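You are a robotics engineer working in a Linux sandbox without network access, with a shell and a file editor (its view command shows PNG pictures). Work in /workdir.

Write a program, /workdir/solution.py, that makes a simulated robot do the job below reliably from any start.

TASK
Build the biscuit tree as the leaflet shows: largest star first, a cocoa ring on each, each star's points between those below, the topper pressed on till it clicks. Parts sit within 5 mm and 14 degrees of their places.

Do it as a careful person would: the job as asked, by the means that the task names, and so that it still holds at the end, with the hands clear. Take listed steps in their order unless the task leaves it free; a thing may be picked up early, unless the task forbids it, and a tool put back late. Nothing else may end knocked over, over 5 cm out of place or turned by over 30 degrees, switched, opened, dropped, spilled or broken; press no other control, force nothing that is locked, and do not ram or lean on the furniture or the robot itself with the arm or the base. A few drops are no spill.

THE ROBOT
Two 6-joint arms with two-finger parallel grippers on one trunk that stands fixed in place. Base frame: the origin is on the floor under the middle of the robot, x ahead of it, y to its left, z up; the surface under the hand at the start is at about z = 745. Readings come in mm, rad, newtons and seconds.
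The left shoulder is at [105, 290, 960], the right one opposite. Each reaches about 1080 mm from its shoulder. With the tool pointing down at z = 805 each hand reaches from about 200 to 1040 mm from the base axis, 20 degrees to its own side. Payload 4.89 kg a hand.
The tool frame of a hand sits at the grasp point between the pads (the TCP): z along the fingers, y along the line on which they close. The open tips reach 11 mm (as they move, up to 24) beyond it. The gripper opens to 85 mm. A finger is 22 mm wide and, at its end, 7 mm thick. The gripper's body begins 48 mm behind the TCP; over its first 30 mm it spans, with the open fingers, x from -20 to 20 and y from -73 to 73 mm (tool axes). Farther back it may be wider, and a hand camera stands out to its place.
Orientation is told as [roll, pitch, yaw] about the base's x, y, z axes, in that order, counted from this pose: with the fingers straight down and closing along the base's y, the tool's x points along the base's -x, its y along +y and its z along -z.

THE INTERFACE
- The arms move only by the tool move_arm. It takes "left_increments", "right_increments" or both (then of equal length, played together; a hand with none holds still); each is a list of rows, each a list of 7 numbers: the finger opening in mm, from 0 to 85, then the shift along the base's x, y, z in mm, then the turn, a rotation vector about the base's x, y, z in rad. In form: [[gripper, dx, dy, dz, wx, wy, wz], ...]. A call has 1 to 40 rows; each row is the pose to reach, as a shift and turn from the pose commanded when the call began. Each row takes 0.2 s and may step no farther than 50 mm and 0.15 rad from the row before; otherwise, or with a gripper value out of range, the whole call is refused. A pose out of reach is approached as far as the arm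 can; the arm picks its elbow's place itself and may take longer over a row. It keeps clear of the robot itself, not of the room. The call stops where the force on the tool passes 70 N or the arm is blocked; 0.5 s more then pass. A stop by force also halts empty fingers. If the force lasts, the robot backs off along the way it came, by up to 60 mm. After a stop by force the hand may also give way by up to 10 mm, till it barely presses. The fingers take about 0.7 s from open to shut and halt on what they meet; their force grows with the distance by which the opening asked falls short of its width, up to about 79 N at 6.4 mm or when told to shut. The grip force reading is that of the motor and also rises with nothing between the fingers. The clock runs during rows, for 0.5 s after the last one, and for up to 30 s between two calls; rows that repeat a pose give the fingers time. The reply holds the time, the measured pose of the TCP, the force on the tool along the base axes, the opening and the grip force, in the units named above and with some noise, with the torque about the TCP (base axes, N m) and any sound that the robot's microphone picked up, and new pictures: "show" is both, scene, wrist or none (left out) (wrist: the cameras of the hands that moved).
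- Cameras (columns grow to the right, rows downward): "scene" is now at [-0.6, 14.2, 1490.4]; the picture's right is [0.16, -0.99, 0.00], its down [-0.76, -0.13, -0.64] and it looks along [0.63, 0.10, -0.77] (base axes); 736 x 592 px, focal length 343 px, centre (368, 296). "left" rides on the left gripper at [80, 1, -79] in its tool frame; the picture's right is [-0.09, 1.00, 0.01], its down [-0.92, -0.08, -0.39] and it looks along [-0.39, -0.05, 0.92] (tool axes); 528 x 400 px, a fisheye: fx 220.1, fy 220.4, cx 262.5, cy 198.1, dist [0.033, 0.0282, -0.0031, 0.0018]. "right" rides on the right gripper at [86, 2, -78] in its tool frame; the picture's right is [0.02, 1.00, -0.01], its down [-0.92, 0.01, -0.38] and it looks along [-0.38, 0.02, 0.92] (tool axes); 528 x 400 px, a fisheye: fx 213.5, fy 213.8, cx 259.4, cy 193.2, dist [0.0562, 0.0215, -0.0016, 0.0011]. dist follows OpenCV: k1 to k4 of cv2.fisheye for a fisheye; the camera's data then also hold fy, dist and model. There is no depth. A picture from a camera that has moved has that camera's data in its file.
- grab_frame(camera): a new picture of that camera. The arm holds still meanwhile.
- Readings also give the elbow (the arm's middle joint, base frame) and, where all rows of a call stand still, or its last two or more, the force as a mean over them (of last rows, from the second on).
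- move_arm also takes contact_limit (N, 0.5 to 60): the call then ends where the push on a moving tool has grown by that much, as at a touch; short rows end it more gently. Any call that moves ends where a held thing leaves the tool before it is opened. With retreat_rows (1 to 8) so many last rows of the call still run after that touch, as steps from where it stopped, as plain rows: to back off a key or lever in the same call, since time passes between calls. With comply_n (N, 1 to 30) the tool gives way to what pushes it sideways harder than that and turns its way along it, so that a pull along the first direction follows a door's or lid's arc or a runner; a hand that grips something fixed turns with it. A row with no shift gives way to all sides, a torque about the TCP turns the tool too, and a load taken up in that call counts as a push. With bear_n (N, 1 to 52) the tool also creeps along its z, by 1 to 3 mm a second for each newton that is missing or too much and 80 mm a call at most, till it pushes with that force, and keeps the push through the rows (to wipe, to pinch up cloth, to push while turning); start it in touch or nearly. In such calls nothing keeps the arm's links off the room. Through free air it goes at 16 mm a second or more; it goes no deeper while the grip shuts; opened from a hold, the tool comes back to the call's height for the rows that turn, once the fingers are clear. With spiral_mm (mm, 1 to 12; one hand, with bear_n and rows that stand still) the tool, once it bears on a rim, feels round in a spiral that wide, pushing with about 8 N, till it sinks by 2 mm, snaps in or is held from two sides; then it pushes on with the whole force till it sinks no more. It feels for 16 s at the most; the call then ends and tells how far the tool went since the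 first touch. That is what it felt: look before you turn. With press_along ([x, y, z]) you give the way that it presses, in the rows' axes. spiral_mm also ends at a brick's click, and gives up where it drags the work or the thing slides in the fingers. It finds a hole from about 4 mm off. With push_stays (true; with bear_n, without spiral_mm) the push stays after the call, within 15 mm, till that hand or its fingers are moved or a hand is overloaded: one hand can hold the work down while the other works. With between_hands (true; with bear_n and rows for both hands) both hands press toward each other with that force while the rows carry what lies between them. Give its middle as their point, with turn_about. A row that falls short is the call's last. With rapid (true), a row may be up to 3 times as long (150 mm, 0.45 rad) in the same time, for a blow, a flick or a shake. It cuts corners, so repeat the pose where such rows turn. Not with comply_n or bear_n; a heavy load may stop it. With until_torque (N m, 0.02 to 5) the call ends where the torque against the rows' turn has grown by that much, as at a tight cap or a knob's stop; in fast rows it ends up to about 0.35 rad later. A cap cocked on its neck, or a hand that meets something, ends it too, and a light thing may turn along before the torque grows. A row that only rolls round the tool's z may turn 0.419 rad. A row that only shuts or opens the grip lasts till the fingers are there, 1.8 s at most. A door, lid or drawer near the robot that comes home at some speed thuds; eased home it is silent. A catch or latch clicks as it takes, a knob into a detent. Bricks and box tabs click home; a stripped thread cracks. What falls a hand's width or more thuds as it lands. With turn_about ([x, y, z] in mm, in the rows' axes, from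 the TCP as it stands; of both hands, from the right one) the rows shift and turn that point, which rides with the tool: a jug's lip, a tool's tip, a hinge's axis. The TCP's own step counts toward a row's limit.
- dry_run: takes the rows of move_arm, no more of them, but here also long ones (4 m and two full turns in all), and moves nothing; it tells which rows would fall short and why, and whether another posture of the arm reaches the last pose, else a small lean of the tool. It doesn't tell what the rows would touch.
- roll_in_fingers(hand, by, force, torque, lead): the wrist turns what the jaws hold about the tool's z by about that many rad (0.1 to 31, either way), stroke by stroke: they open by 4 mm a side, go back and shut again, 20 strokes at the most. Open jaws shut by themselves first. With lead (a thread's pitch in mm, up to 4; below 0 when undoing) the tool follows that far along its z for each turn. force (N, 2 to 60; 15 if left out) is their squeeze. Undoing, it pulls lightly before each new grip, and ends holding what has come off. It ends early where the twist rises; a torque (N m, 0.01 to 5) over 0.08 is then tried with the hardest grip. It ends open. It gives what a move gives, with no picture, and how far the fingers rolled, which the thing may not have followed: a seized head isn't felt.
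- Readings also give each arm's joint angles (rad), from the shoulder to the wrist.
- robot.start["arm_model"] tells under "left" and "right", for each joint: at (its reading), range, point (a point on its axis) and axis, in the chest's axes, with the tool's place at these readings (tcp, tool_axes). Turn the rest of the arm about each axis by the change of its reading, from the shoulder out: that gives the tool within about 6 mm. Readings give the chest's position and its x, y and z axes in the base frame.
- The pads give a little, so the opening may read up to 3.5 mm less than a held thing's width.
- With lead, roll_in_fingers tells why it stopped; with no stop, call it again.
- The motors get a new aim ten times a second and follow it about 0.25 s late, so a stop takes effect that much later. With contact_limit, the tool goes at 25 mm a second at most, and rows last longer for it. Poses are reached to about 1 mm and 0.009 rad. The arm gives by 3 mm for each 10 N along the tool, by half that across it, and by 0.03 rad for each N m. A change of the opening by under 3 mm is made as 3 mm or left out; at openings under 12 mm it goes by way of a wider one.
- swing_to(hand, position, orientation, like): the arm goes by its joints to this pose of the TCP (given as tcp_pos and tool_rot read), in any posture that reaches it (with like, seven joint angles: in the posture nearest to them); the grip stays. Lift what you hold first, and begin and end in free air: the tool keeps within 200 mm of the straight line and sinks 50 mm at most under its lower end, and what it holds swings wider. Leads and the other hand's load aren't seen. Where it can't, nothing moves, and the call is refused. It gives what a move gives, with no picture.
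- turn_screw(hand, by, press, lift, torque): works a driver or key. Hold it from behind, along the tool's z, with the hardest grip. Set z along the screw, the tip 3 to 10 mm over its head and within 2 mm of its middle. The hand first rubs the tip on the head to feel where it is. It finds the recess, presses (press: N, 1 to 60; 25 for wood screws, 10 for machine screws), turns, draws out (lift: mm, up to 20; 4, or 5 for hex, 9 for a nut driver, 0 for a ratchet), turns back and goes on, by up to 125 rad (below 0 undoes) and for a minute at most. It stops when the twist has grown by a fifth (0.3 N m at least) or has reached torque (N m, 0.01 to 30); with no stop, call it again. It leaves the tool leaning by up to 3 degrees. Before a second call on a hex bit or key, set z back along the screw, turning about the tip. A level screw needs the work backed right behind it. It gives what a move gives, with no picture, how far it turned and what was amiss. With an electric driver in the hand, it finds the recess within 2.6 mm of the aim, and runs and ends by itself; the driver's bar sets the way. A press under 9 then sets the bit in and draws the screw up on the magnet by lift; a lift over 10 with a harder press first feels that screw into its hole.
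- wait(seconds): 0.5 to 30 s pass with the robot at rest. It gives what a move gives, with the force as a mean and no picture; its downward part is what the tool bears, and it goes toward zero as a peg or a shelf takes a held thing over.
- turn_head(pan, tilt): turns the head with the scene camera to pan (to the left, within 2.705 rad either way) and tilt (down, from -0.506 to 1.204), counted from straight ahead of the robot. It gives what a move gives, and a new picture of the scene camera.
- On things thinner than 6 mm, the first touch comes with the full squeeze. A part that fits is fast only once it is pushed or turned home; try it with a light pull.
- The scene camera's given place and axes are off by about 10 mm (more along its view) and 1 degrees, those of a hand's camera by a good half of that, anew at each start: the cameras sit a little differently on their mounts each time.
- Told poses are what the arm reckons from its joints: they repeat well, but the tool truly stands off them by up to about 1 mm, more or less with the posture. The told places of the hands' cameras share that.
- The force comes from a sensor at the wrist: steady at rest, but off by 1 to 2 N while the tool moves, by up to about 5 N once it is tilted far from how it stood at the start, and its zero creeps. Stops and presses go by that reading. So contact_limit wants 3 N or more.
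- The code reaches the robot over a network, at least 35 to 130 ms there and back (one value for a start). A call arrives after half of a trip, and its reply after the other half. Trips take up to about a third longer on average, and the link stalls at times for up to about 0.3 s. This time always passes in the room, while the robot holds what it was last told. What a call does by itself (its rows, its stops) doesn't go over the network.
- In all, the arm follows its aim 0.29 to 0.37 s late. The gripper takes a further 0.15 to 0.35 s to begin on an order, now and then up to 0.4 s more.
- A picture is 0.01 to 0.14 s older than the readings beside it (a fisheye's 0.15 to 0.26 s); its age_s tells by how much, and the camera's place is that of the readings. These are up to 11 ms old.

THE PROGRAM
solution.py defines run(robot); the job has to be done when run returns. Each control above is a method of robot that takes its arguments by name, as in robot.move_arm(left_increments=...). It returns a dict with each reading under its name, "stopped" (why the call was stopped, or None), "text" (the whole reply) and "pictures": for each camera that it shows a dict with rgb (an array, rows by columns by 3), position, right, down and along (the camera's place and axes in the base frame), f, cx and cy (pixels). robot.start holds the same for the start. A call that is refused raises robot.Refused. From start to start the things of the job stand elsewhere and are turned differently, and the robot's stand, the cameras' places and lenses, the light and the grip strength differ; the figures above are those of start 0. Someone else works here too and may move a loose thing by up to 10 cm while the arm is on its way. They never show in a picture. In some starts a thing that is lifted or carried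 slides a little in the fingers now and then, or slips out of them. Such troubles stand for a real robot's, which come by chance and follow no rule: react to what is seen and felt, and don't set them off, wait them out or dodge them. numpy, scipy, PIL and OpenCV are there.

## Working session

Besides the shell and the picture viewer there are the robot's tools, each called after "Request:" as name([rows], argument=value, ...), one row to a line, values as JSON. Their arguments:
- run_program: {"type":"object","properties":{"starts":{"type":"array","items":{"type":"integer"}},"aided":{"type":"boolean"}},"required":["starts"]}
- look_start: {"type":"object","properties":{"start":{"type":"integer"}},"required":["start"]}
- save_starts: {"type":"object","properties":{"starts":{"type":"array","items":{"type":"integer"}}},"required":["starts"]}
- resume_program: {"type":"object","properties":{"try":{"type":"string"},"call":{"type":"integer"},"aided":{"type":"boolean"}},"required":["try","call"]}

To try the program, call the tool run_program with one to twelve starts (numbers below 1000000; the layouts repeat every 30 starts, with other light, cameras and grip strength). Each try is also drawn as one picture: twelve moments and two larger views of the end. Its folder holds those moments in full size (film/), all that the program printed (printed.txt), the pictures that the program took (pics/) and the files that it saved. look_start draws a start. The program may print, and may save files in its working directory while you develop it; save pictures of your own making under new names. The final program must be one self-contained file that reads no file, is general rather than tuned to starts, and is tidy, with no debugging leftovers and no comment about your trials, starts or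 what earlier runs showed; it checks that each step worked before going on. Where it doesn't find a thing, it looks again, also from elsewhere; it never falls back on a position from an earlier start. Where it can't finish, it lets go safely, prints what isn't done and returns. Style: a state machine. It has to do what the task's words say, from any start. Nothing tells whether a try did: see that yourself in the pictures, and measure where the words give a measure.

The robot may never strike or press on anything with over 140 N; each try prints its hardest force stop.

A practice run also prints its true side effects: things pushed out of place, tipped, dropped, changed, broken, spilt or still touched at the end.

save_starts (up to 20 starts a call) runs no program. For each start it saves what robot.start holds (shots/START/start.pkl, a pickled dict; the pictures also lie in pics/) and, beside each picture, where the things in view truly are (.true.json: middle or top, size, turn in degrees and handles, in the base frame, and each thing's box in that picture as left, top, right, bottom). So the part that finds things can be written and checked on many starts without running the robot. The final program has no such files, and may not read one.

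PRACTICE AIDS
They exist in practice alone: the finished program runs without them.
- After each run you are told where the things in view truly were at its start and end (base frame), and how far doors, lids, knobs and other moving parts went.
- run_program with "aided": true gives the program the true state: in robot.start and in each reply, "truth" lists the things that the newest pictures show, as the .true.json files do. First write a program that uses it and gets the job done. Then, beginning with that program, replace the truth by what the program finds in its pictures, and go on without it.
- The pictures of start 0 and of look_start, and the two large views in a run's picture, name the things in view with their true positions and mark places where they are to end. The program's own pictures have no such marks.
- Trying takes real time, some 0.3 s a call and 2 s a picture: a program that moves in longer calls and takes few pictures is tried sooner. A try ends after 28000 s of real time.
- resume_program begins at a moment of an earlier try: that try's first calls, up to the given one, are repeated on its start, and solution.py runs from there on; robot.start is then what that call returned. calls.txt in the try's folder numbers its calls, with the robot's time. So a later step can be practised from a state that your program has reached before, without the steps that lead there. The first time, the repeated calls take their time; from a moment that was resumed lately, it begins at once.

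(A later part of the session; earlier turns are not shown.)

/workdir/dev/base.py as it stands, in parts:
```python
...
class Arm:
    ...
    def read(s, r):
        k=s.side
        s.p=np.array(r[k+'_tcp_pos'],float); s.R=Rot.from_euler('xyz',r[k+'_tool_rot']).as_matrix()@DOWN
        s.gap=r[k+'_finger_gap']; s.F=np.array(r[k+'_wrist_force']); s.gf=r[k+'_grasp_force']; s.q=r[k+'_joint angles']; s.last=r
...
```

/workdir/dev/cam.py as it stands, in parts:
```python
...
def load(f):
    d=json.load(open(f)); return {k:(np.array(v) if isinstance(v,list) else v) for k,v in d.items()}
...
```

```bash
cd /workdir; mkdir -p src
cat > src/a_head.py <<'E'
"""Builds the biscuit tree: stars from large to small, a ring on each, the topper last.

The hands lean so that their cameras look straight down past the fingertips. In that
attitude a biscuit can be held by its edge and carried all the way down the dowel.
Lengths are in mm and angles in degrees.
"""
import math
from dataclasses import dataclass, replace

import cv2
import numpy as np
from scipy.ndimage import map_coordinates
from scipy.optimize import least_squares, minimize
from scipy.spatial.transform import Rotation

UP = np.array([0.0, 0.0, 1.0])

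# Proportions of the kit; the survey measures the scale that goes with them.
TIERS = 9
THICKNESS = 8.6
RING_RADIUS = 12.9
HOLE_RADIUS = 5.2
DISC_RADIUS = 60.0
DISC_HEIGHT = 18.0
DOWEL_HEIGHT = 168.0
RACK_HEIGHT = 47.0
BOARD_HEIGHT = 8.0
ROUGH_TABLE_Z = 745.0


def direction(heading):
    return np.array([math.cos(math.radians(heading)), math.sin(math.radians(heading)), 0.0])


def bearing(vector):
    return math.degrees(math.atan2(vector[1], vector[0]))


def wrap(angle, period=360.0):
    return (angle + period / 2) % period - period / 2


def apart(a, b):
    """Distance between two places as seen from above."""
    return math.hypot(a[0] - b[0], a[1] - b[1])


def at_height(place, z):
    return np.array([place[0], place[1], z])


E
cat > src/b_vision.py <<'E'
# ---------------------------------------------------------------- seeing

class View:
    """One picture with its camera; `mount` corrects the told place and axes."""

    def __init__(self, picture, mount=np.zeros(6)):
        self.picture = picture
        self.rgb = picture["rgb"]
        axes = np.column_stack([picture[name] for name in ("right", "down", "along")])
        self.origin = np.asarray(picture["position"]) + axes @ mount[:3]
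        self.axes = axes @ Rotation.from_rotvec(mount[3:]).as_matrix()
        self.focal = np.array([picture["f"], picture.get("fy", picture["f"])])
        self.middle = np.array([picture["cx"], picture["cy"]]) - 0.5
        self.dist = picture["dist"] if picture.get("model") == "fisheye" else None

    def stretch(self, angle):
        return 1 + sum(k * angle ** (2 * i + 2) for i, k in enumerate(self.dist))

    def project(self, points):
        local = (np.asarray(points) - self.origin) @ self.axes
        if self.dist is None:
            return local[..., :2] / np.maximum(local[..., 2:], 1.0) * self.focal + self.middle
        off_axis = np.linalg.norm(local[..., :2], axis=-1, keepdims=True) + 1e-9
        angle = np.arctan2(off_axis, local[..., 2:])
        return local[..., :2] / off_axis * angle * self.stretch(angle) * self.focal + self.middle

    def rays(self, pixels):
        flat = (np.asarray(pixels, float) - self.middle) / self.focal
        radius = np.linalg.norm(flat, axis=-1, keepdims=True) + 1e-9
        angle = np.arctan(radius)
        if self.dist is not None:
            for _ in range(15):
                angle = radius / self.stretch(angle)
        return np.concatenate([flat / radius * np.sin(angle), np.cos(angle)], axis=-1) @ self.axes.T

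    def on_level(self, pixels, z):
        rays = self.rays(pixels)
        return self.origin + rays * (z - self.origin[2]) / np.minimum(rays[..., 2:], -1e-3)

    def mm_per_pixel(self, point):
        return np.linalg.norm(point - self.origin) / self.focal[0]

    def mix(self, red, green, blue):
        return self.rgb.astype(np.float32) @ np.float32([red, green, blue])

    def tint(self, red, green, blue):
        """A mix of the colours that does not depend on the brightness."""
        blurred = cv2.GaussianBlur(self.rgb.astype(np.float32), (0, 0), 0.7)
        return blurred @ np.float32([red, green, blue]) / (blurred.sum(axis=2) + 30)

    def colours(self, points):
        pixels = self.project(points)
        return np.stack([sample(self.rgb[..., c].astype(np.float32), pixels) for c in range(3)], axis=-1)

    def patches(self, mask, z):
        """Middle, area and outline of each patch of the mask, laid on the level z."""
        contours, family = cv2.findContours(mask.astype(np.uint8), cv2.RETR_CCOMP, cv2.CHAIN_APPROX_NONE)
        for index, contour in enumerate(contours):
            if family[0, index, 3] >= 0 or len(contour) < 16 or self.rays(contour[:, 0])[:, 2].max() > -0.4:
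                continue
            outline = self.on_level(contour[:, 0], z)
            moments = cv2.moments(outline[:, :2].astype(np.float32))
            if moments["m00"] > 50:
                middle = np.array([moments["m10"] / moments["m00"], moments["m01"] / moments["m00"], z])
                yield middle, moments["m00"], outline


def sample(field, pixels):
    return map_coordinates(field, [pixels[..., 1], pixels[..., 0]], order=1, mode="nearest")


def find_edges(view, field, points, outward, reach):
    """Where the field falls most steeply along each normal: pixel, normal and steepness."""
    pixels = view.project(points)
    normals = view.project(points + 0.1 * outward) - pixels
    normals /= np.linalg.norm(normals, axis=1, keepdims=True) + 1e-12
    reach = max(reach / view.mm_per_pixel(points.mean(axis=0)), 1.5)
    steps = np.arange(-reach, reach + 0.01, 0.1)
    line = pixels[:, None] + normals[:, None] * steps[None, :, None]
    fall = sum(sample(field, line - normals[:, None] * d) - sample(field, line + normals[:, None] * d)
               for d in (0.4, 0.7, 1.0)) / 3
    best = np.argmax(fall * (1 - 0.2 * (steps / max(reach, 4.0)) ** 2), axis=1)
    rows = np.arange(len(points))
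    inside = (best > 0) & (best < len(steps) - 1)
    return line[rows, best], normals, fall[rows, best] * inside


def fit_outline(sights, outline, start, slack, reaches, least_fall):
    """Fits outline(values, view) -> (points, outward) to the edges in (view, field) pairs.

    `slack` tells how far each value may be off. Gives the values and the share of the
    outline that lies on an edge.
    """
    start = np.asarray(start, float)
    values = start
    for reach in reaches:
        edges = [find_edges(view, field, *outline(values, view), reach) for view, field in sights]
        strong = np.concatenate([fall > max(least_fall, 0.25 * np.percentile(fall, 80)) for _, _, fall in edges])

        def misses(trial):
            return np.concatenate([((view.project(outline(trial, view)[0]) - found) * normals).sum(axis=1)
                                   for (view, _), (found, normals, _) in zip(sights, edges)])

        values = least_squares(lambda trial: np.r_[misses(trial)[strong], 0.3 * (trial - start) / slack], values,
                               loss="cauchy", f_scale=0.3 * reach, max_nfev=15).x
    return values, float(np.mean(strong & (np.abs(misses(values)) < 0.9)))


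@dataclass
class Star:
    """A star by its icing: middle, heading of a point, radii of points and notches."""
    top: np.ndarray
    yaw: float
    outer: float
    inner: float
    slope: tuple = (0.0, 0.0)

    @property
    def tilt(self):
        return math.hypot(*self.slope)

    @property
    def size(self):
        return math.sqrt(abs(self.outer * self.inner))

    def outline(self):
        angles = np.radians(self.yaw + 30 * np.arange(13))
        radii = np.where(np.arange(13) % 2, self.inner, self.outer)
        corners = np.column_stack([radii * np.cos(angles), radii * np.sin(angles), np.zeros(13)])
        sides = np.diff(corners, axis=0)
        from_notch = np.linspace(0.12, 0.68, 7)
        shares = np.where(np.arange(12)[:, None] % 2, from_notch, 1 - from_notch)
        points = (corners[:12, None] + sides[:, None] * shares[..., None]).reshape(-1, 3)
        outward = np.repeat(np.cross(sides, UP) / np.linalg.norm(sides[0]), len(from_notch), axis=0)
        tipped = Rotation.from_rotvec([*self.slope, 0.0], degrees=True).as_matrix()
        return self.top + points @ tipped.T, outward @ tipped.T


@dataclass
class Ring:
    top: np.ndarray
    tilt: float = 0.0


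def icing(view):
    return view, view.mix(-1, 1, 0)


def find_stars(view, z):
    """The level stars in a picture, taking their tops to be at the height z."""
    stars = []
    for middle, area, rim in view.patches(view.tint(-1, 1, 0) > 0.075, z):
        if not 150 < area < 4500:
            continue
        spokes = (rim - middle) @ [1, 1j, 0]
        radii = np.abs(spokes)
        sixfold = np.mean((radii - radii.mean()) * np.exp(6j * np.angle(spokes)))
        if abs(sixfold) < 0.4 * radii.std():
            continue
        grown = area + len(rim) * view.mm_per_pixel(middle) ** 2 / 2
        outer = 1.1 * np.percentile(radii, 97) + 1
        start = [*middle[:2], np.degrees(np.angle(sixfold)) / 6, outer, grown / (3 * outer)]

        def star(values):
            return Star(at_height(values, z), *values[2:])

        values, share = fit_outline([icing(view)], lambda v, _: star(v).outline(), start, 10.0, (3, 2, 1.2), 8)
        if share > 0.7:
            stars.append(star(values))
    return stars


def follow_star(view, star, free_tilt=True, reaches=(5, 4, 3, 2, 1.2)):
    """The pose of a star of known shape near where it is expected, or None."""
    def moved(values):
        return replace(star, top=values[:3], yaw=values[3], slope=tuple(values[4:]) if free_tilt else star.slope)

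    start = [*star.top, star.yaw, *(star.slope if free_tilt else ())]
    slack = np.array([5.0, 5.0, 3.0, 10.0, 3.0, 3.0])[:len(start)]
    values, share = fit_outline([icing(view)], lambda v, _: moved(v).outline(), start, slack, reaches, 8)
    return moved(values) if share > 0.6 else None


CIRCLE = np.array([direction(a) for a in range(0, 360, 6)])


def drum_outline(view, top, radius, height, guess):
    """The silhouette of an upright cylinder that stands near `guess`."""
    facing = CIRCLE @ (view.origin - guess) > radius
    return top + radius * CIRCLE - np.outer(facing, UP) * height, CIRCLE


def cocoa(view):
    return view, view.mix(-0.4, -0.6, 0)


def follow_ring(view, top, scale, reaches=(5, 3, 1.5)):
    """The ring that lies free near `top`, or None."""
    def outline(values, _):
        return drum_outline(view, at_height(values, top[2]), values[2], THICKNESS * scale, top)

    values, share = fit_outline([cocoa(view)], outline, [*top[:2], RING_RADIUS * scale], 5.0, reaches, 6)
    found = at_height(values, top[2])
    if share > 0.65 and abs(values[2] / (RING_RADIUS * scale) - 1) < 0.09 and is_cocoa(view, found, scale):
        return Ring(found)
    return None


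def is_cocoa(view, top, scale):
    """Whether a ring's top face at this place is an even dark brown."""
    face = view.colours(top + 0.72 * RING_RADIUS * scale * CIRCLE)
    around = view.colours(top + 1.7 * RING_RADIUS * scale * CIRCLE)
    red, green, _ = np.median(face, axis=0)
    return red > 1.12 * green and np.percentile(face[:, 1], 85) < 0.8 * np.percentile(around[:, 1], 70)


def find_rings(view, z, scale):
    light = cv2.GaussianBlur(view.mix(0, 1, 0), (0, 0), 0.8)
    span = int(3.5 * RING_RADIUS * view.focal[0] / (view.origin[2] - z)) | 1
    ground = cv2.morphologyEx(light, cv2.MORPH_CLOSE, np.ones((span, span), np.uint8))
    rings = []
    for darkness in (0.45, 0.6, 0.75):
        for middle, area, _ in view.patches(light < darkness * ground, z):
            if 330 < area < 1100 and all(apart(middle, ring.top) > 20 for ring in rings):
                ring = follow_ring(view, middle, scale)
                rings += [ring] if ring else []
    return rings


def marble(view):
    return view, view.mix(-0.6, 0, 1)


def follow_disc(view, top, radius, reaches=(10, 5, 3, 2)):
    """The middle of the stand's disc near `top` and the share of its rim that shows."""
    def outline(values, _):
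        return drum_outline(view, at_height(values, top[2]), radius, DISC_HEIGHT * radius / DISC_RADIUS, top)

    values, share = fit_outline([marble(view)], outline, top[:2], 20.0, reaches, 6)
    return at_height(values, top[2]), share


def find_disc(view, z):
    """The middle of the stand's pale disc anywhere in the picture, or None."""
    paleness = view.tint(-0.5, -0.5, 1)
    best, best_share = None, 0.5
    for level in (-0.09, -0.06, -0.03, 0.0):
        mask = cv2.morphologyEx((paleness > level).astype(np.uint8), cv2.MORPH_CLOSE, np.ones((5, 5), np.uint8))
        for _, _, rim in view.patches(mask, z):
            hull = cv2.convexHull(rim[:, :2].astype(np.float32))
            middle, radius = cv2.minEnclosingCircle(hull)
            if not 0.85 < radius / DISC_RADIUS < 1.35 or cv2.contourArea(hull) < 2.3 * radius ** 2:
                continue
            guess = at_height(middle, z)
            values, share = fit_outline(
                [marble(view)], lambda v, _: drum_outline(view, at_height(v, z), v[2], DISC_HEIGHT, guess),
                [*middle, DISC_RADIUS], 20.0, (16, 8, 4, 3), 6)
            if share > best_share and abs(values[2] / DISC_RADIUS - 1) < 0.15:
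                best, best_share = at_height(values, z), share
    return best


E
cat > dev/t1.py <<'E'
import sys,pickle,json,time
exec(open('src/a_head.py').read()+open('src/b_vision.py').read())
np.set_printoptions(suppress=True,precision=1)
for s in range(12):
    d=pickle.load(open(f'shots/{s}/start.pkl','rb')); T=json.load(open(f'shots/{s}/pics/000_scene.true.json'))['things']
    for c in ['scene','left','right']:
        t=time.time(); v=View(d['pictures'][c]); z=T[0]['centre'][2]+4.5
        st=find_stars(v,z); ri=find_rings(v,z,1.0); di=find_disc(v,z-28)
        e=lambda L:[int(min(apart(x.top,t['centre']) for t in T)) for x in L]
        print(s,c,'stars',e(st),'rings',e(ri),'disc',di,round(time.time()-t,2))
E
python3 dev/t1.py
```

```text
0 scene stars [47, 50, 46, 52, 54, 55, 55] rings [47, 47, 47, 47, 49, 49, 50, 50] disc [518.7 152.8 763.5] 0.61
0 left stars [28, 7, 26, 3, 6, 2] rings [6, 4, 8, 4] disc [563.5 158.  763.5] 0.47
0 right stars [64, 12, 9, 7, 9, 5] rings [14, 11, 9, 7, 52] disc [564.2 150.7 763.5] 0.58
1 scene stars [18, 18, 23, 22, 20, 24, 25] rings [17, 17, 17, 18, 21, 21, 22, 21] disc [601.7  63.1 762.5] 0.6
1 left stars [4, 2, 3, 4, 4, 2] rings [] disc [605.4  81.2 762.5] 0.58
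1 right stars [6, 5, 14, 4, 4] rings [13, 5, 3, 4, 4] disc [611.1  79.4 762.5] 0.58
2 scene stars [23, 8, 27, 12] rings [27, 22, 25, 19, 9, 8, 7, 8, 66] disc [630.9  54.3 774.5] 0.54
2 left stars [9, 7, 9] rings [] disc [633.   64.2 774.5] 0.37
2 right stars [3, 4, 6, 4, 5] rings [59, 5, 6, 6, 5] disc [646.5  67.8 774.5] 0.41
3 scene stars [15, 23, 20, 27] rings [10, 10, 12, 51, 90] disc [582.  182.  757.5] 0.53
3 left stars [1, 3, 2, 2, 1] rings [1, 3, 2, 2, 1] disc [599.3 181.8 757.5] 0.41
3 right stars [6, 4, 4] rings [3, 3, 4, 4, 58] disc [600.5 194.  757.5] 0.32
4 scene stars [31, 31, 38, 35, 37, 42] rings [27, 27, 27, 27, 31, 33, 35, 34] disc [588.3 -12.4 773.5] 0.5
4 left stars [4, 4, 5] rings [7] disc [622.8 -21.  773.5] 0.4
4 right stars [8, 6, 7, 6] rings [8, 7, 6, 64, 5, 5, 4, 4, 290] disc [628.1 -11.4 773.5] 0.53
5 scene stars [18, 17, 25, 19, 26, 17] rings [19, 18, 26, 25, 17, 24, 24, 17] disc [568.  -39.8 762.5] 0.64
5 left stars [9, 5, 8, 8, 7] rings [5, 9, 8, 8] disc [593.  -40.4 762.5] 0.42
5 right stars [4, 4, 17, 5, 5, 18] rings [191, 26, 24, 21, 64, 8, 6, 6, 6, 16] disc [585.5 -43.7 762.5] 0.7
6 scene stars [11, 9, 5, 13, 5, 11] rings [10, 9, 8, 4, 7, 3, 4, 3, 58] disc [661.  -70.2 773.5] 0.6
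6 left stars [2, 7, 5, 2, 6] rings [10, 9, 4, 6, 31, 3, 7] disc [661.1 -70.3 773.5] 0.42
6 right stars [5, 3, 4] rings [5, 58, 4, 3, 4, 3, 47, 292] disc [668.9 -57.  773.5] 0.32
7 scene stars [19, 17, 14, 21, 20, 16] rings [17, 16, 15, 11, 12, 11, 12, 17, 63] disc [610.8   4.6 756.5] 0.57
7 left stars [5, 21, 6, 4, 0] rings [2, 3, 3, 4] disc [608.5  23.3 756.5] 0.38
7 right stars [10, 9, 8] rings [8, 61, 8, 7, 8, 614] disc [603.   20.9 756.5] 0.45
8 scene stars [12, 10, 7, 8, 14, 12, 9, 9] rings [11, 10, 9, 8, 5, 6, 60] disc [510.3 152.1 757.5] 0.58
8 left stars [2, 3] rings [] disc [505.7 145.1 757.5] 0.37
8 right stars [73, 5, 3, 3, 1, 3, 5, 3] rings [53, 9, 8, 7] disc [511.6 161.1 757.5] 0.58
9 scene stars [30, 28, 24, 23, 33, 27, 26] rings [71, 27, 26, 25, 26, 22, 21, 21, 21, 33] disc [686.   13.2 755.5] 0.58
9 left stars [2, 2, 2, 2, 1] rings [3, 2, 3, 4] disc [654.4  17.2 755.5] 0.41
9 right stars [20, 23, 8, 10, 89, 19, 10, 9] rings [19, 8, 65, 11, 10, 9, 63] disc [651.    8.  755.5] 0.49
10 scene stars [22, 18, 24, 20, 245] rings [20, 19, 13, 14, 14, 15, 17, 22] disc [635.7  64.  759.5] 0.59
10 left stars [10, 8, 12, 1, 8] rings [6, 38, 2, 4, 9] disc [636.9  74.7 759.5] 0.46
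10 right stars [9, 8, 5, 3, 8, 6, 3] rings [7, 6, 4, 6, 6] disc [633.3  75.6 759.5] 0.63
11 scene stars [32, 29, 26, 33, 25, 30, 26] rings [30, 30, 28, 27, 24, 25, 25, 25, 82] disc [ 615.5 -108.8  766.5] 0.61
11 left stars [3, 5, 14, 4, 1] rings [93, 5, 4, 2, 3] disc [617.  -79.4 766.5] 0.38
11 right stars [4, 81, 6, 13, 5, 3] rings [11, 7, 6, 4, 3, 54] disc [624.  -81.4 766.5] 0.37
```

```bash
cd /workdir && ls -la . src dev runs && cat src/a_head.py && cat src/b_vision.py
```

```text
.:
total 44
drwxr-xr-x  9 agent agent 4096 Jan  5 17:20 .
drwxr-xr-x 22 root  root  4096 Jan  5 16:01 ..
drwxr-xr-x  2 agent agent 4096 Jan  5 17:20 dev
drwxr-xr-x  2 agent agent 4096 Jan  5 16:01 pics
drwxr-xr-x 18 agent agent 4096 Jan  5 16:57 runs
drwxr-xr-x 14 agent agent 4096 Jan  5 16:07 shots
-rw-r--r--  1 agent agent 3989 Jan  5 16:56 solution.py
drwxr-xr-x  2 agent agent 4096 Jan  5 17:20 src
drwxr-xr-x  3 agent agent 4096 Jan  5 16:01 start0
drwxr-xr-x  2 agent agent 4096 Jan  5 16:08 v

dev:
total 56
drwxr-xr-x 2 agent agent 4096 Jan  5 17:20 .
drwxr-xr-x 9 agent agent 4096 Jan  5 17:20 ..
-rw-r--r-- 1 agent agent 2667 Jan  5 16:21 base.py
-rw-r--r-- 1 agent agent 1006 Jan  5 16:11 cam.py
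-rw-r--r-- 1 agent agent  885 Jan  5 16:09 e1.py
-rw-r--r-- 1 agent agent 1027 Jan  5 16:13 e2.py
-rw-r--r-- 1 agent agent 1714 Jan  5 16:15 e3.py
-rw-r--r-- 1 agent agent 1318 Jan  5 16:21 e4.py
-rw-r--r-- 1 agent agent 1284 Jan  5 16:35 e5.py
-rw-r--r-- 1 agent agent  815 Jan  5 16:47 e6.py
-rw-r--r-- 1 agent agent 1731 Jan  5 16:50 e7.py
-rw-r--r-- 1 agent agent 1322 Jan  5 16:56 e8.py
-rw-r--r-- 1 agent agent  627 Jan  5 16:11 mont.py
-rw-r--r-- 1 agent agent  625 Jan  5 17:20 t1.py

runs:
total 72
drwxr-xr-x 18 agent agent 4096 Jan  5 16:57 .
drwxr-xr-x  9 agent agent 4096 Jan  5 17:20 ..
drwxr-xr-x  3 agent agent 4096 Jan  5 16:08 002_start1
drwxr-xr-x  4 agent agent 4096 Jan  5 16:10 003_start0
drwxr-xr-x  4 agent agent 4096 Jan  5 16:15 004_start0
drwxr-xr-x  4 agent agent 4096 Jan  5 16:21 005_start0
drwxr-xr-x  4 agent agent 4096 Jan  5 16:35 006_start0
drwxr-xr-x  4 agent agent 4096 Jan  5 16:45 007_start1
drwxr-xr-x  4 agent agent 4096 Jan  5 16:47 007_start2
drwxr-xr-x  4 agent agent 4096 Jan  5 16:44 007_start3
drwxr-xr-x  4 agent agent 4096 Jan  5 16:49 008_start0
drwxr-xr-x  4 agent agent 4096 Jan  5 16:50 008_start1
drwxr-xr-x  4 agent agent 4096 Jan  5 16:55 009_start0
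drwxr-xr-x  4 agent agent 4096 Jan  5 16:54 009_start2
drwxr-xr-x  4 agent agent 4096 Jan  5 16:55 009_start3
drwxr-xr-x  4 agent agent 4096 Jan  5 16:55 009_start4
drwxr-xr-x  4 agent agent 4096 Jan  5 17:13 010_start3
drwxr-xr-x  4 agent agent 4096 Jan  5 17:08 010_start4

src:
total 24
drwxr-xr-x 2 agent agent  4096 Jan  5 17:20 .
drwxr-xr-x 9 agent agent  4096 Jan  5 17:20 ..
-rw-r--r-- 1 agent agent  1304 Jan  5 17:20 a_head.py
-rw-r--r-- 1 agent agent 11611 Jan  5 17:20 b_vision.py
"""Builds the biscuit tree: stars from large to small, a ring on each, the topper last.

The hands lean so that their cameras look straight down past the fingertips. In that
attitude a biscuit can be held by its edge and carried all the way down the dowel.
Lengths are in mm and angles in degrees.
"""
import math
from dataclasses import dataclass, replace

import cv2
import numpy as np
from scipy.ndimage import map_coordinates
from scipy.optimize import least_squares, minimize
from scipy.spatial.transform import Rotation

UP = np.array([0.0, 0.0, 1.0])

# Proportions of the kit; the survey measures the scale that goes with them.
TIERS = 9
THICKNESS = 8.6
RING_RADIUS = 12.9
HOLE_RADIUS = 5.2
DISC_RADIUS = 60.0
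DISC_HEIGHT = 18.0
DOWEL_HEIGHT = 168.0
RACK_HEIGHT = 47.0
BOARD_HEIGHT = 8.0
ROUGH_TABLE_Z = 745.0


def direction(heading):
    return np.array([math.cos(math.radians(heading)), math.sin(math.radians(heading)), 0.0])


def bearing(vector):
    return math.degrees(math.atan2(vector[1], vector[0]))


def wrap(angle, period=360.0):
    return (angle + period / 2) % period - period / 2


def apart(a, b):
    """Distance between two places as seen from above."""
    return math.hypot(a[0] - b[0], a[1] - b[1])


def at_height(place, z):
    return np.array([place[0], place[1], z])


# ---------------------------------------------------------------- seeing

class View:
    """One picture with its camera; `mount` corrects the told place and axes."""

    def __init__(self, picture, mount=np.zeros(6)):
        self.picture = picture
        self.rgb = picture["rgb"]
        axes = np.column_stack([picture[name] for name in ("right", "down", "along")])
        self.origin = np.asarray(picture["position"]) + axes @ mount[:3]
        self.axes = axes @ Rotation.from_rotvec(mount[3:]).as_matrix()
        self.focal = np.array([picture["f"], picture.get("fy", picture["f"])])
        self.middle = np.array([picture["cx"], picture["cy"]]) - 0.5
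        self.dist = picture["dist"] if picture.get("model") == "fisheye" else None

    def stretch(self, angle):
        return 1 + sum(k * angle ** (2 * i + 2) for i, k in enumerate(self.dist))

    def project(self, points):
        local = (np.asarray(points) - self.origin) @ self.axes
        if self.dist is None:
            return local[..., :2] / np.maximum(local[..., 2:], 1.0) * self.focal + self.middle
        off_axis = np.linalg.norm(local[..., :2], axis=-1, keepdims=True) + 1e-9
        angle = np.arctan2(off_axis, local[..., 2:])
        return local[..., :2] / off_axis * angle * self.stretch(angle) * self.focal + self.middle

    def rays(self, pixels):
        flat = (np.asarray(pixels, float) - self.middle) / self.focal
        radius = np.linalg.norm(flat, axis=-1, keepdims=True) + 1e-9
        angle = np.arctan(radius)
        if self.dist is not None:
            for _ in range(15):
                angle = radius / self.stretch(angle)
        return np.concatenate([flat / radius * np.sin(angle), np.cos(angle)], axis=-1) @ self.axes.T

    def on_level(self, pixels, z):
        rays = self.rays(pixels)
        return self.origin + rays * (z - self.origin[2]) / np.minimum(rays[..., 2:], -1e-3)

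    def mm_per_pixel(self, point):
        return np.linalg.norm(point - self.origin) / self.focal[0]

    def mix(self, red, green, blue):
        return self.rgb.astype(np.float32) @ np.float32([red, green, blue])

    def tint(self, red, green, blue):
        """A mix of the colours that does not depend on the brightness."""
        blurred = cv2.GaussianBlur(self.rgb.astype(np.float32), (0, 0), 0.7)
        return blurred @ np.float32([red, green, blue]) / (blurred.sum(axis=2) + 30)

    def colours(self, points):
        pixels = self.project(points)
        return np.stack([sample(self.rgb[..., c].astype(np.float32), pixels) for c in range(3)], axis=-1)

    def patches(self, mask, z):
        """Middle, area and outline of each patch of the mask, laid on the level z."""
        contours, family = cv2.findContours(mask.astype(np.uint8), cv2.RETR_CCOMP, cv2.CHAIN_APPROX_NONE)
        for index, contour in enumerate(contours):
            if family[0, index, 3] >= 0 or len(contour) < 16 or self.rays(contour[:, 0])[:, 2].max() > -0.4:
                continue
            outline = self.on_level(contour[:, 0], z)
            moments = cv2.moments(outline[:, :2].astype(np.float32))
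            if moments["m00"] > 50:
                middle = np.array([moments["m10"] / moments["m00"], moments["m01"] / moments["m00"], z])
                yield middle, moments["m00"], outline


def sample(field, pixels):
    return map_coordinates(field, [pixels[..., 1], pixels[..., 0]], order=1, mode="nearest")


def find_edges(view, field, points, outward, reach):
    """Where the field falls most steeply along each normal: pixel, normal and steepness."""
    pixels = view.project(points)
    normals = view.project(points + 0.1 * outward) - pixels
    normals /= np.linalg.norm(normals, axis=1, keepdims=True) + 1e-12
    reach = max(reach / view.mm_per_pixel(points.mean(axis=0)), 1.5)
    steps = np.arange(-reach, reach + 0.01, 0.1)
    line = pixels[:, None] + normals[:, None] * steps[None, :, None]
    fall = sum(sample(field, line - normals[:, None] * d) - sample(field, line + normals[:, None] * d)
               for d in (0.4, 0.7, 1.0)) / 3
    best = np.argmax(fall * (1 - 0.2 * (steps / max(reach, 4.0)) ** 2), axis=1)
    rows = np.arange(len(points))
    inside = (best > 0) & (best < len(steps) - 1)
    return line[rows, best], normals, fall[rows, best] * inside


def fit_outline(sights, outline, start, slack, reaches, least_fall):
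    """Fits outline(values, view) -> (points, outward) to the edges in (view, field) pairs.

    `slack` tells how far each value may be off. Gives the values and the share of the
    outline that lies on an edge.
    """
    start = np.asarray(start, float)
    values = start
    for reach in reaches:
        edges = [find_edges(view, field, *outline(values, view), reach) for view, field in sights]
        strong = np.concatenate([fall > max(least_fall, 0.25 * np.percentile(fall, 80)) for _, _, fall in edges])

        def misses(trial):
            return np.concatenate([((view.project(outline(trial, view)[0]) - found) * normals).sum(axis=1)
                                   for (view, _), (found, normals, _) in zip(sights, edges)])

        values = least_squares(lambda trial: np.r_[misses(trial)[strong], 0.3 * (trial - start) / slack], values,
                               loss="cauchy", f_scale=0.3 * reach, max_nfev=15).x
    return values, float(np.mean(strong & (np.abs(misses(values)) < 0.9)))


@dataclass
class Star:
    """A star by its icing: middle, heading of a point, radii of points and notches."""
    top: np.ndarray
    yaw: float
    outer: float
    inner: float
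    slope: tuple = (0.0, 0.0)

    @property
    def tilt(self):
        return math.hypot(*self.slope)

    @property
    def size(self):
        return math.sqrt(abs(self.outer * self.inner))

    def outline(self):
        angles = np.radians(self.yaw + 30 * np.arange(13))
        radii = np.where(np.arange(13) % 2, self.inner, self.outer)
        corners = np.column_stack([radii * np.cos(angles), radii * np.sin(angles), np.zeros(13)])
        sides = np.diff(corners, axis=0)
        from_notch = np.linspace(0.12, 0.68, 7)
        shares = np.where(np.arange(12)[:, None] % 2, from_notch, 1 - from_notch)
        points = (corners[:12, None] + sides[:, None] * shares[..., None]).reshape(-1, 3)
        outward = np.repeat(np.cross(sides, UP) / np.linalg.norm(sides[0]), len(from_notch), axis=0)
        tipped = Rotation.from_rotvec([*self.slope, 0.0], degrees=True).as_matrix()
        return self.top + points @ tipped.T, outward @ tipped.T


@dataclass
class Ring:
    top: np.ndarray
    tilt: float = 0.0


def icing(view):
    return view, view.mix(-1, 1, 0)


def find_stars(view, z):
    """The level stars in a picture, taking their tops to be at the height z."""
    stars = []
    for middle, area, rim in view.patches(view.tint(-1, 1, 0) > 0.075, z):
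        if not 150 < area < 4500:
            continue
        spokes = (rim - middle) @ [1, 1j, 0]
        radii = np.abs(spokes)
        sixfold = np.mean((radii - radii.mean()) * np.exp(6j * np.angle(spokes)))
        if abs(sixfold) < 0.4 * radii.std():
            continue
        grown = area + len(rim) * view.mm_per_pixel(middle) ** 2 / 2
        outer = 1.1 * np.percentile(radii, 97) + 1
        start = [*middle[:2], np.degrees(np.angle(sixfold)) / 6, outer, grown / (3 * outer)]

        def star(values):
            return Star(at_height(values, z), *values[2:])

        values, share = fit_outline([icing(view)], lambda v, _: star(v).outline(), start, 10.0, (3, 2, 1.2), 8)
        if share > 0.7:
            stars.append(star(values))
    return stars


def follow_star(view, star, free_tilt=True, reaches=(5, 4, 3, 2, 1.2)):
    """The pose of a star of known shape near where it is expected, or None."""
    def moved(values):
        return replace(star, top=values[:3], yaw=values[3], slope=tuple(values[4:]) if free_tilt else star.slope)

    start = [*star.top, star.yaw, *(star.slope if free_tilt else ())]
    slack = np.array([5.0, 5.0, 3.0, 10.0, 3.0, 3.0])[:len(start)]
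    values, share = fit_outline([icing(view)], lambda v, _: moved(v).outline(), start, slack, reaches, 8)
    return moved(values) if share > 0.6 else None


CIRCLE = np.array([direction(a) for a in range(0, 360, 6)])


def drum_outline(view, top, radius, height, guess):
    """The silhouette of an upright cylinder that stands near `guess`."""
    facing = CIRCLE @ (view.origin - guess) > radius
    return top + radius * CIRCLE - np.outer(facing, UP) * height, CIRCLE


def cocoa(view):
    return view, view.mix(-0.4, -0.6, 0)


def follow_ring(view, top, scale, reaches=(5, 3, 1.5)):
    """The ring that lies free near `top`, or None."""
    def outline(values, _):
        return drum_outline(view, at_height(values, top[2]), values[2], THICKNESS * scale, top)

    values, share = fit_outline([cocoa(view)], outline, [*top[:2], RING_RADIUS * scale], 5.0, reaches, 6)
    found = at_height(values, top[2])
    if share > 0.65 and abs(values[2] / (RING_RADIUS * scale) - 1) < 0.09 and is_cocoa(view, found, scale):
        return Ring(found)
    return None


def is_cocoa(view, top, scale):
    """Whether a ring's top face at this place is an even dark brown."""
    face = view.colours(top + 0.72 * RING_RADIUS * scale * CIRCLE)
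    around = view.colours(top + 1.7 * RING_RADIUS * scale * CIRCLE)
    red, green, _ = np.median(face, axis=0)
    return red > 1.12 * green and np.percentile(face[:, 1], 85) < 0.8 * np.percentile(around[:, 1], 70)


def find_rings(view, z, scale):
    light = cv2.GaussianBlur(view.mix(0, 1, 0), (0, 0), 0.8)
    span = int(3.5 * RING_RADIUS * view.focal[0] / (view.origin[2] - z)) | 1
    ground = cv2.morphologyEx(light, cv2.MORPH_CLOSE, np.ones((span, span), np.uint8))
    rings = []
    for darkness in (0.45, 0.6, 0.75):
        for middle, area, _ in view.patches(light < darkness * ground, z):
            if 330 < area < 1100 and all(apart(middle, ring.top) > 20 for ring in rings):
                ring = follow_ring(view, middle, scale)
                rings += [ring] if ring else []
    return rings


def marble(view):
    return view, view.mix(-0.6, 0, 1)


def follow_disc(view, top, radius, reaches=(10, 5, 3, 2)):
    """The middle of the stand's disc near `top` and the share of its rim that shows."""
    def outline(values, _):
        return drum_outline(view, at_height(values, top[2]), radius, DISC_HEIGHT * radius / DISC_RADIUS, top)

    values, share = fit_outline([marble(view)], outline, top[:2], 20.0, reaches, 6)
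    return at_height(values, top[2]), share


def find_disc(view, z):
    """The middle of the stand's pale disc anywhere in the picture, or None."""
    paleness = view.tint(-0.5, -0.5, 1)
    best, best_share = None, 0.5
    for level in (-0.09, -0.06, -0.03, 0.0):
        mask = cv2.morphologyEx((paleness > level).astype(np.uint8), cv2.MORPH_CLOSE, np.ones((5, 5), np.uint8))
        for _, _, rim in view.patches(mask, z):
            hull = cv2.convexHull(rim[:, :2].astype(np.float32))
            middle, radius = cv2.minEnclosingCircle(hull)
            if not 0.85 < radius / DISC_RADIUS < 1.35 or cv2.contourArea(hull) < 2.3 * radius ** 2:
                continue
            guess = at_height(middle, z)
            values, share = fit_outline(
                [marble(view)], lambda v, _: drum_outline(view, at_height(v, z), v[2], DISC_HEIGHT, guess),
                [*middle, DISC_RADIUS], 20.0, (16, 8, 4, 3), 6)
            if share > best_share and abs(values[2] / DISC_RADIUS - 1) < 0.15:
                best, best_share = at_height(values, z), share
    return best
```

```bash
cd /workdir && cat dev/base.py && cat dev/e8.py && cat dev/cam.py && cat dev/mont.py && cat dev/t1.py
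```

```text
import math, pickle, time
import numpy as np, cv2
from scipy.spatial.transform import Rotation as Rot
np.set_printoptions(suppress=True,precision=2)
DOWN = np.diag([-1.0, 1.0, -1.0])
rad=math.radians
def att(h, lean=0.0):
    return Rot.from_euler('yz',[lean,h-180],degrees=True).as_matrix() @ DOWN
def hv(h): return np.array([math.cos(rad(h)),math.sin(rad(h)),0])
def tipz(g): return 11+57.15*(math.sqrt(1-((g/2-5.7)/57.15)**2)-math.cos(rad(40.1)))
UP=np.array([0,0,1.])
LOG=[]
class Arm:
    def __init__(s, robot, side):
        s.robot, s.side = robot, side
        s.read(robot.start); s.cp, s.cR = s.p.copy(), s.R.copy(); s.g=min(85.0,s.gap); s.h=180; s.lean=0
    def read(s, r):
        k=s.side
        s.p=np.array(r[k+'_tcp_pos'],float); s.R=Rot.from_euler('xyz',r[k+'_tool_rot']).as_matrix()@DOWN
        s.gap=r[k+'_finger_gap']; s.F=np.array(r[k+'_wrist_force']); s.gf=r[k+'_grasp_force']; s.q=r[k+'_joint angles']; s.last=r
    def go(s, p=None, h=None, lean=None, g=None, step=40, hold=1, v=False, **kw):
        p=s.cp if p is None else np.array(p,float); h=s.h if h is None else h; lean=s.lean if lean is None else lean
        if g is not None: s.g=g
        d=p-s.cp; R=att(h,lean)
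        n=max(1,math.ceil(np.linalg.norm(d)/step),math.ceil(math.hypot(h-s.h,lean-s.lean)/7))
        rows=[[s.g,*(d*i/n),*Rot.from_matrix(att(s.h+(h-s.h)*i/n,s.lean+(lean-s.lean)*i/n)@s.cR.T).as_rotvec()] for i in range(1,n+1)]
        rows+= [rows[-1]]*hold
        r=s.robot.move_arm(**{s.side+'_increments':[[float(x) for x in q] for q in rows]},**kw)
        s.read(r); s.h,s.lean=h,lean
        if r['stopped']: s.cp,s.cR=s.p.copy(),s.R.copy()
        else: s.cp,s.cR=p.copy(),R.copy()
        snd=[l for l in r['text'].split('\n') if 'sound' in l or 'heard' in l or 'micro' in l]
        if v or r['stopped'] or snd or np.linalg.norm(s.p-p)>2: print(v,s.side,'t',r['clock'],'p',s.p,'err',np.round(s.p-p,1),round(np.linalg.norm(Rot.from_matrix(R@s.R.T).as_rotvec()),3),'gap',s.gap,'gf',s.gf,'F',s.F,'stop',r['stopped'],snd)
        return r
    def snap(s, tag='', cam=None):
        cam=cam or s.side
        r=s.robot.grab_frame(camera=cam)
        LOG.append(dict(tag=tag,side=cam,pic=r['pictures'][cam],p=s.p.copy(),R=s.R.copy(),gap=s.gap,truth=r.get('truth')))
        return r
def save():
    pickle.dump(LOG,open('log.pkl','wb'))
def corner_tcp(pt,h,lean,g):
    return np.array(pt)-att(h,lean)@np.array([-11,0,tipz(g)])
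def jaw(A,g,n=1,**kw):
    r=A.robot.move_arm(**{A.side+'_increments':[[float(x),0,0,0,0,0,0] for x in (g if isinstance(g,list) else [g]*n)]},**kw); A.read(r); A.g=g[-1] if isinstance(g,list) else g
    return 'crash' in r['text']
def run(robot):
    L,R=Arm(robot,'left'),Arm(robot,'right')
    T=robot.start['truth']; t0=time.time(); f=open('out.txt','w')
    for A in (L,R):
        jaw(A,0); A.read(robot.wait(seconds=0.5)); print('shut',A.gf,file=f)
    for i,A,h0,mode,up in [(0,L,270,'tips',3.3),(7,L,290,'ring',3.3),(5,L,290,'ring',10),(3,L,290,'ring',5),(9,R,80,'ring',3.3),(11,R,80,'ring',10),(13,R,80,'ring',20),(12,R,80,'tips',10),(14,R,80,'tips',3.3)]:
        t=T[i]; c=np.array(t['centre']); Rr=t['size'][0]/0.866/2; dl=22.5
        lean=42
        if mode=='tips': h=h0+(t['yaw']-h0+30)%60-30
        else: h=h0+(t['yaw']+dl-h0+22.5)%45-22.5
        back,w,deep={'tips':(0.866*Rr-1,Rr+4,4),'ring':(0,T[0]['size'][1]/105*26.7*math.cos(rad(dl))+1,0)}[mode]
        pt=c-hv(h)*back; pt[2]=c[2]-4.3-deep
        p=corner_tcp(pt,h,lean,w)
        A.go(p+[0,0,50],h,lean,g=min(85,w+12))
        A.go(p,step=15)
        g=w; out=[]; touched=False
        while g>w-6:
            jaw(A,g+up); o=A.gap
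            cr=jaw(A,[g,g,g]); out.append(f'{g:.2f}:({o-g-up:+.1f}){A.gap}/{A.gf}')
            if cr: break
            touched|=A.gf>0.3
            g-=0.15 if touched else 0.5
        print('---',i,mode,up,' '.join(out),'CRASH' if cr else '',file=f,flush=True)
        jaw(A,min(85,w+12))
        A.go(p+[0,0,50])
    print(time.time()-t0)
import json, numpy as np
def load(f):
    d=json.load(open(f)); return {k:(np.array(v) if isinstance(v,list) else v) for k,v in d.items()}
def ray(c,u,v):
    x=(u-c['cx'])/c['f']; y=(v-c['cy'])/c.get('fy',c['f'])
    if 'dist' in c:
        td=np.hypot(x,y); t=td; k=c['dist']
        for _ in range(20): t=td/(1+k[0]*t**2+k[1]*t**4+k[2]*t**6+k[3]*t**8)
        d=np.array([x/td*np.sin(t),y/td*np.sin(t),np.cos(t)])
    else: d=np.array([x,y,1.]); d/=np.linalg.norm(d)
    return d[0]*c['right']+d[1]*c['down']+d[2]*c['along']
def tri(obs):
    A=np.zeros((3,3));b=np.zeros(3)
    for c,u,v in obs:
        d=ray(c,u,v);M=np.eye(3)-np.outer(d,d);A+=M;b+=M@c['position']
    p=np.linalg.solve(A,b)
    return p.round(1),[round(float(np.linalg.norm(np.cross(p-c['position'],ray(c,u,v)))),1) for c,u,v in obs]
def onz(c,u,v,z):
    d=ray(c,u,v); return c['position']+d*(z-c['position'][2])/d[2]
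def onplane(c,u,v,p,n):
    d=ray(c,u,v); return c['position']+d*np.dot(np.array(p)-c['position'],n)/np.dot(d,n)
import sys
from PIL import Image
def mont(files,out,cols=3,scale=1.0,crop=None):
    ims=[Image.open(f).convert('RGB') if isinstance(f,str) else Image.fromarray(f) for f in files]
    if crop: ims=[i.crop(crop) for i in ims]
    ims=[i.resize((int(i.width*scale),int(i.height*scale)),Image.LANCZOS) for i in ims]
    w=max(i.width for i in ims);h=max(i.height for i in ims)
    W=Image.new('RGB',(w*min(cols,len(ims)),h*((len(ims)+cols-1)//cols)))
    for k,i in enumerate(ims): W.paste(i,((k%cols)*w,(k//cols)*h))
    W.save(out)
if __name__=='__main__':
    mont(sys.argv[4:],sys.argv[1],int(sys.argv[2]),float(sys.argv[3]))
import sys,pickle,json,time
exec(open('src/a_head.py').read()+open('src/b_vision.py').read())
np.set_printoptions(suppress=True,precision=1)
for s in range(12):
    d=pickle.load(open(f'shots/{s}/start.pkl','rb')); T=json.load(open(f'shots/{s}/pics/000_scene.true.json'))['things']
    for c in ['scene','left','right']:
        t=time.time(); v=View(d['pictures'][c]); z=T[0]['centre'][2]+4.5
        st=find_stars(v,z); ri=find_rings(v,z,1.0); di=find_disc(v,z-28)
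        e=lambda L:[int(min(apart(x.top,t['centre']) for t in T)) for x in L]
        print(s,c,'stars',e(st),'rings',e(ri),'disc',di,round(time.time()-t,2))
```

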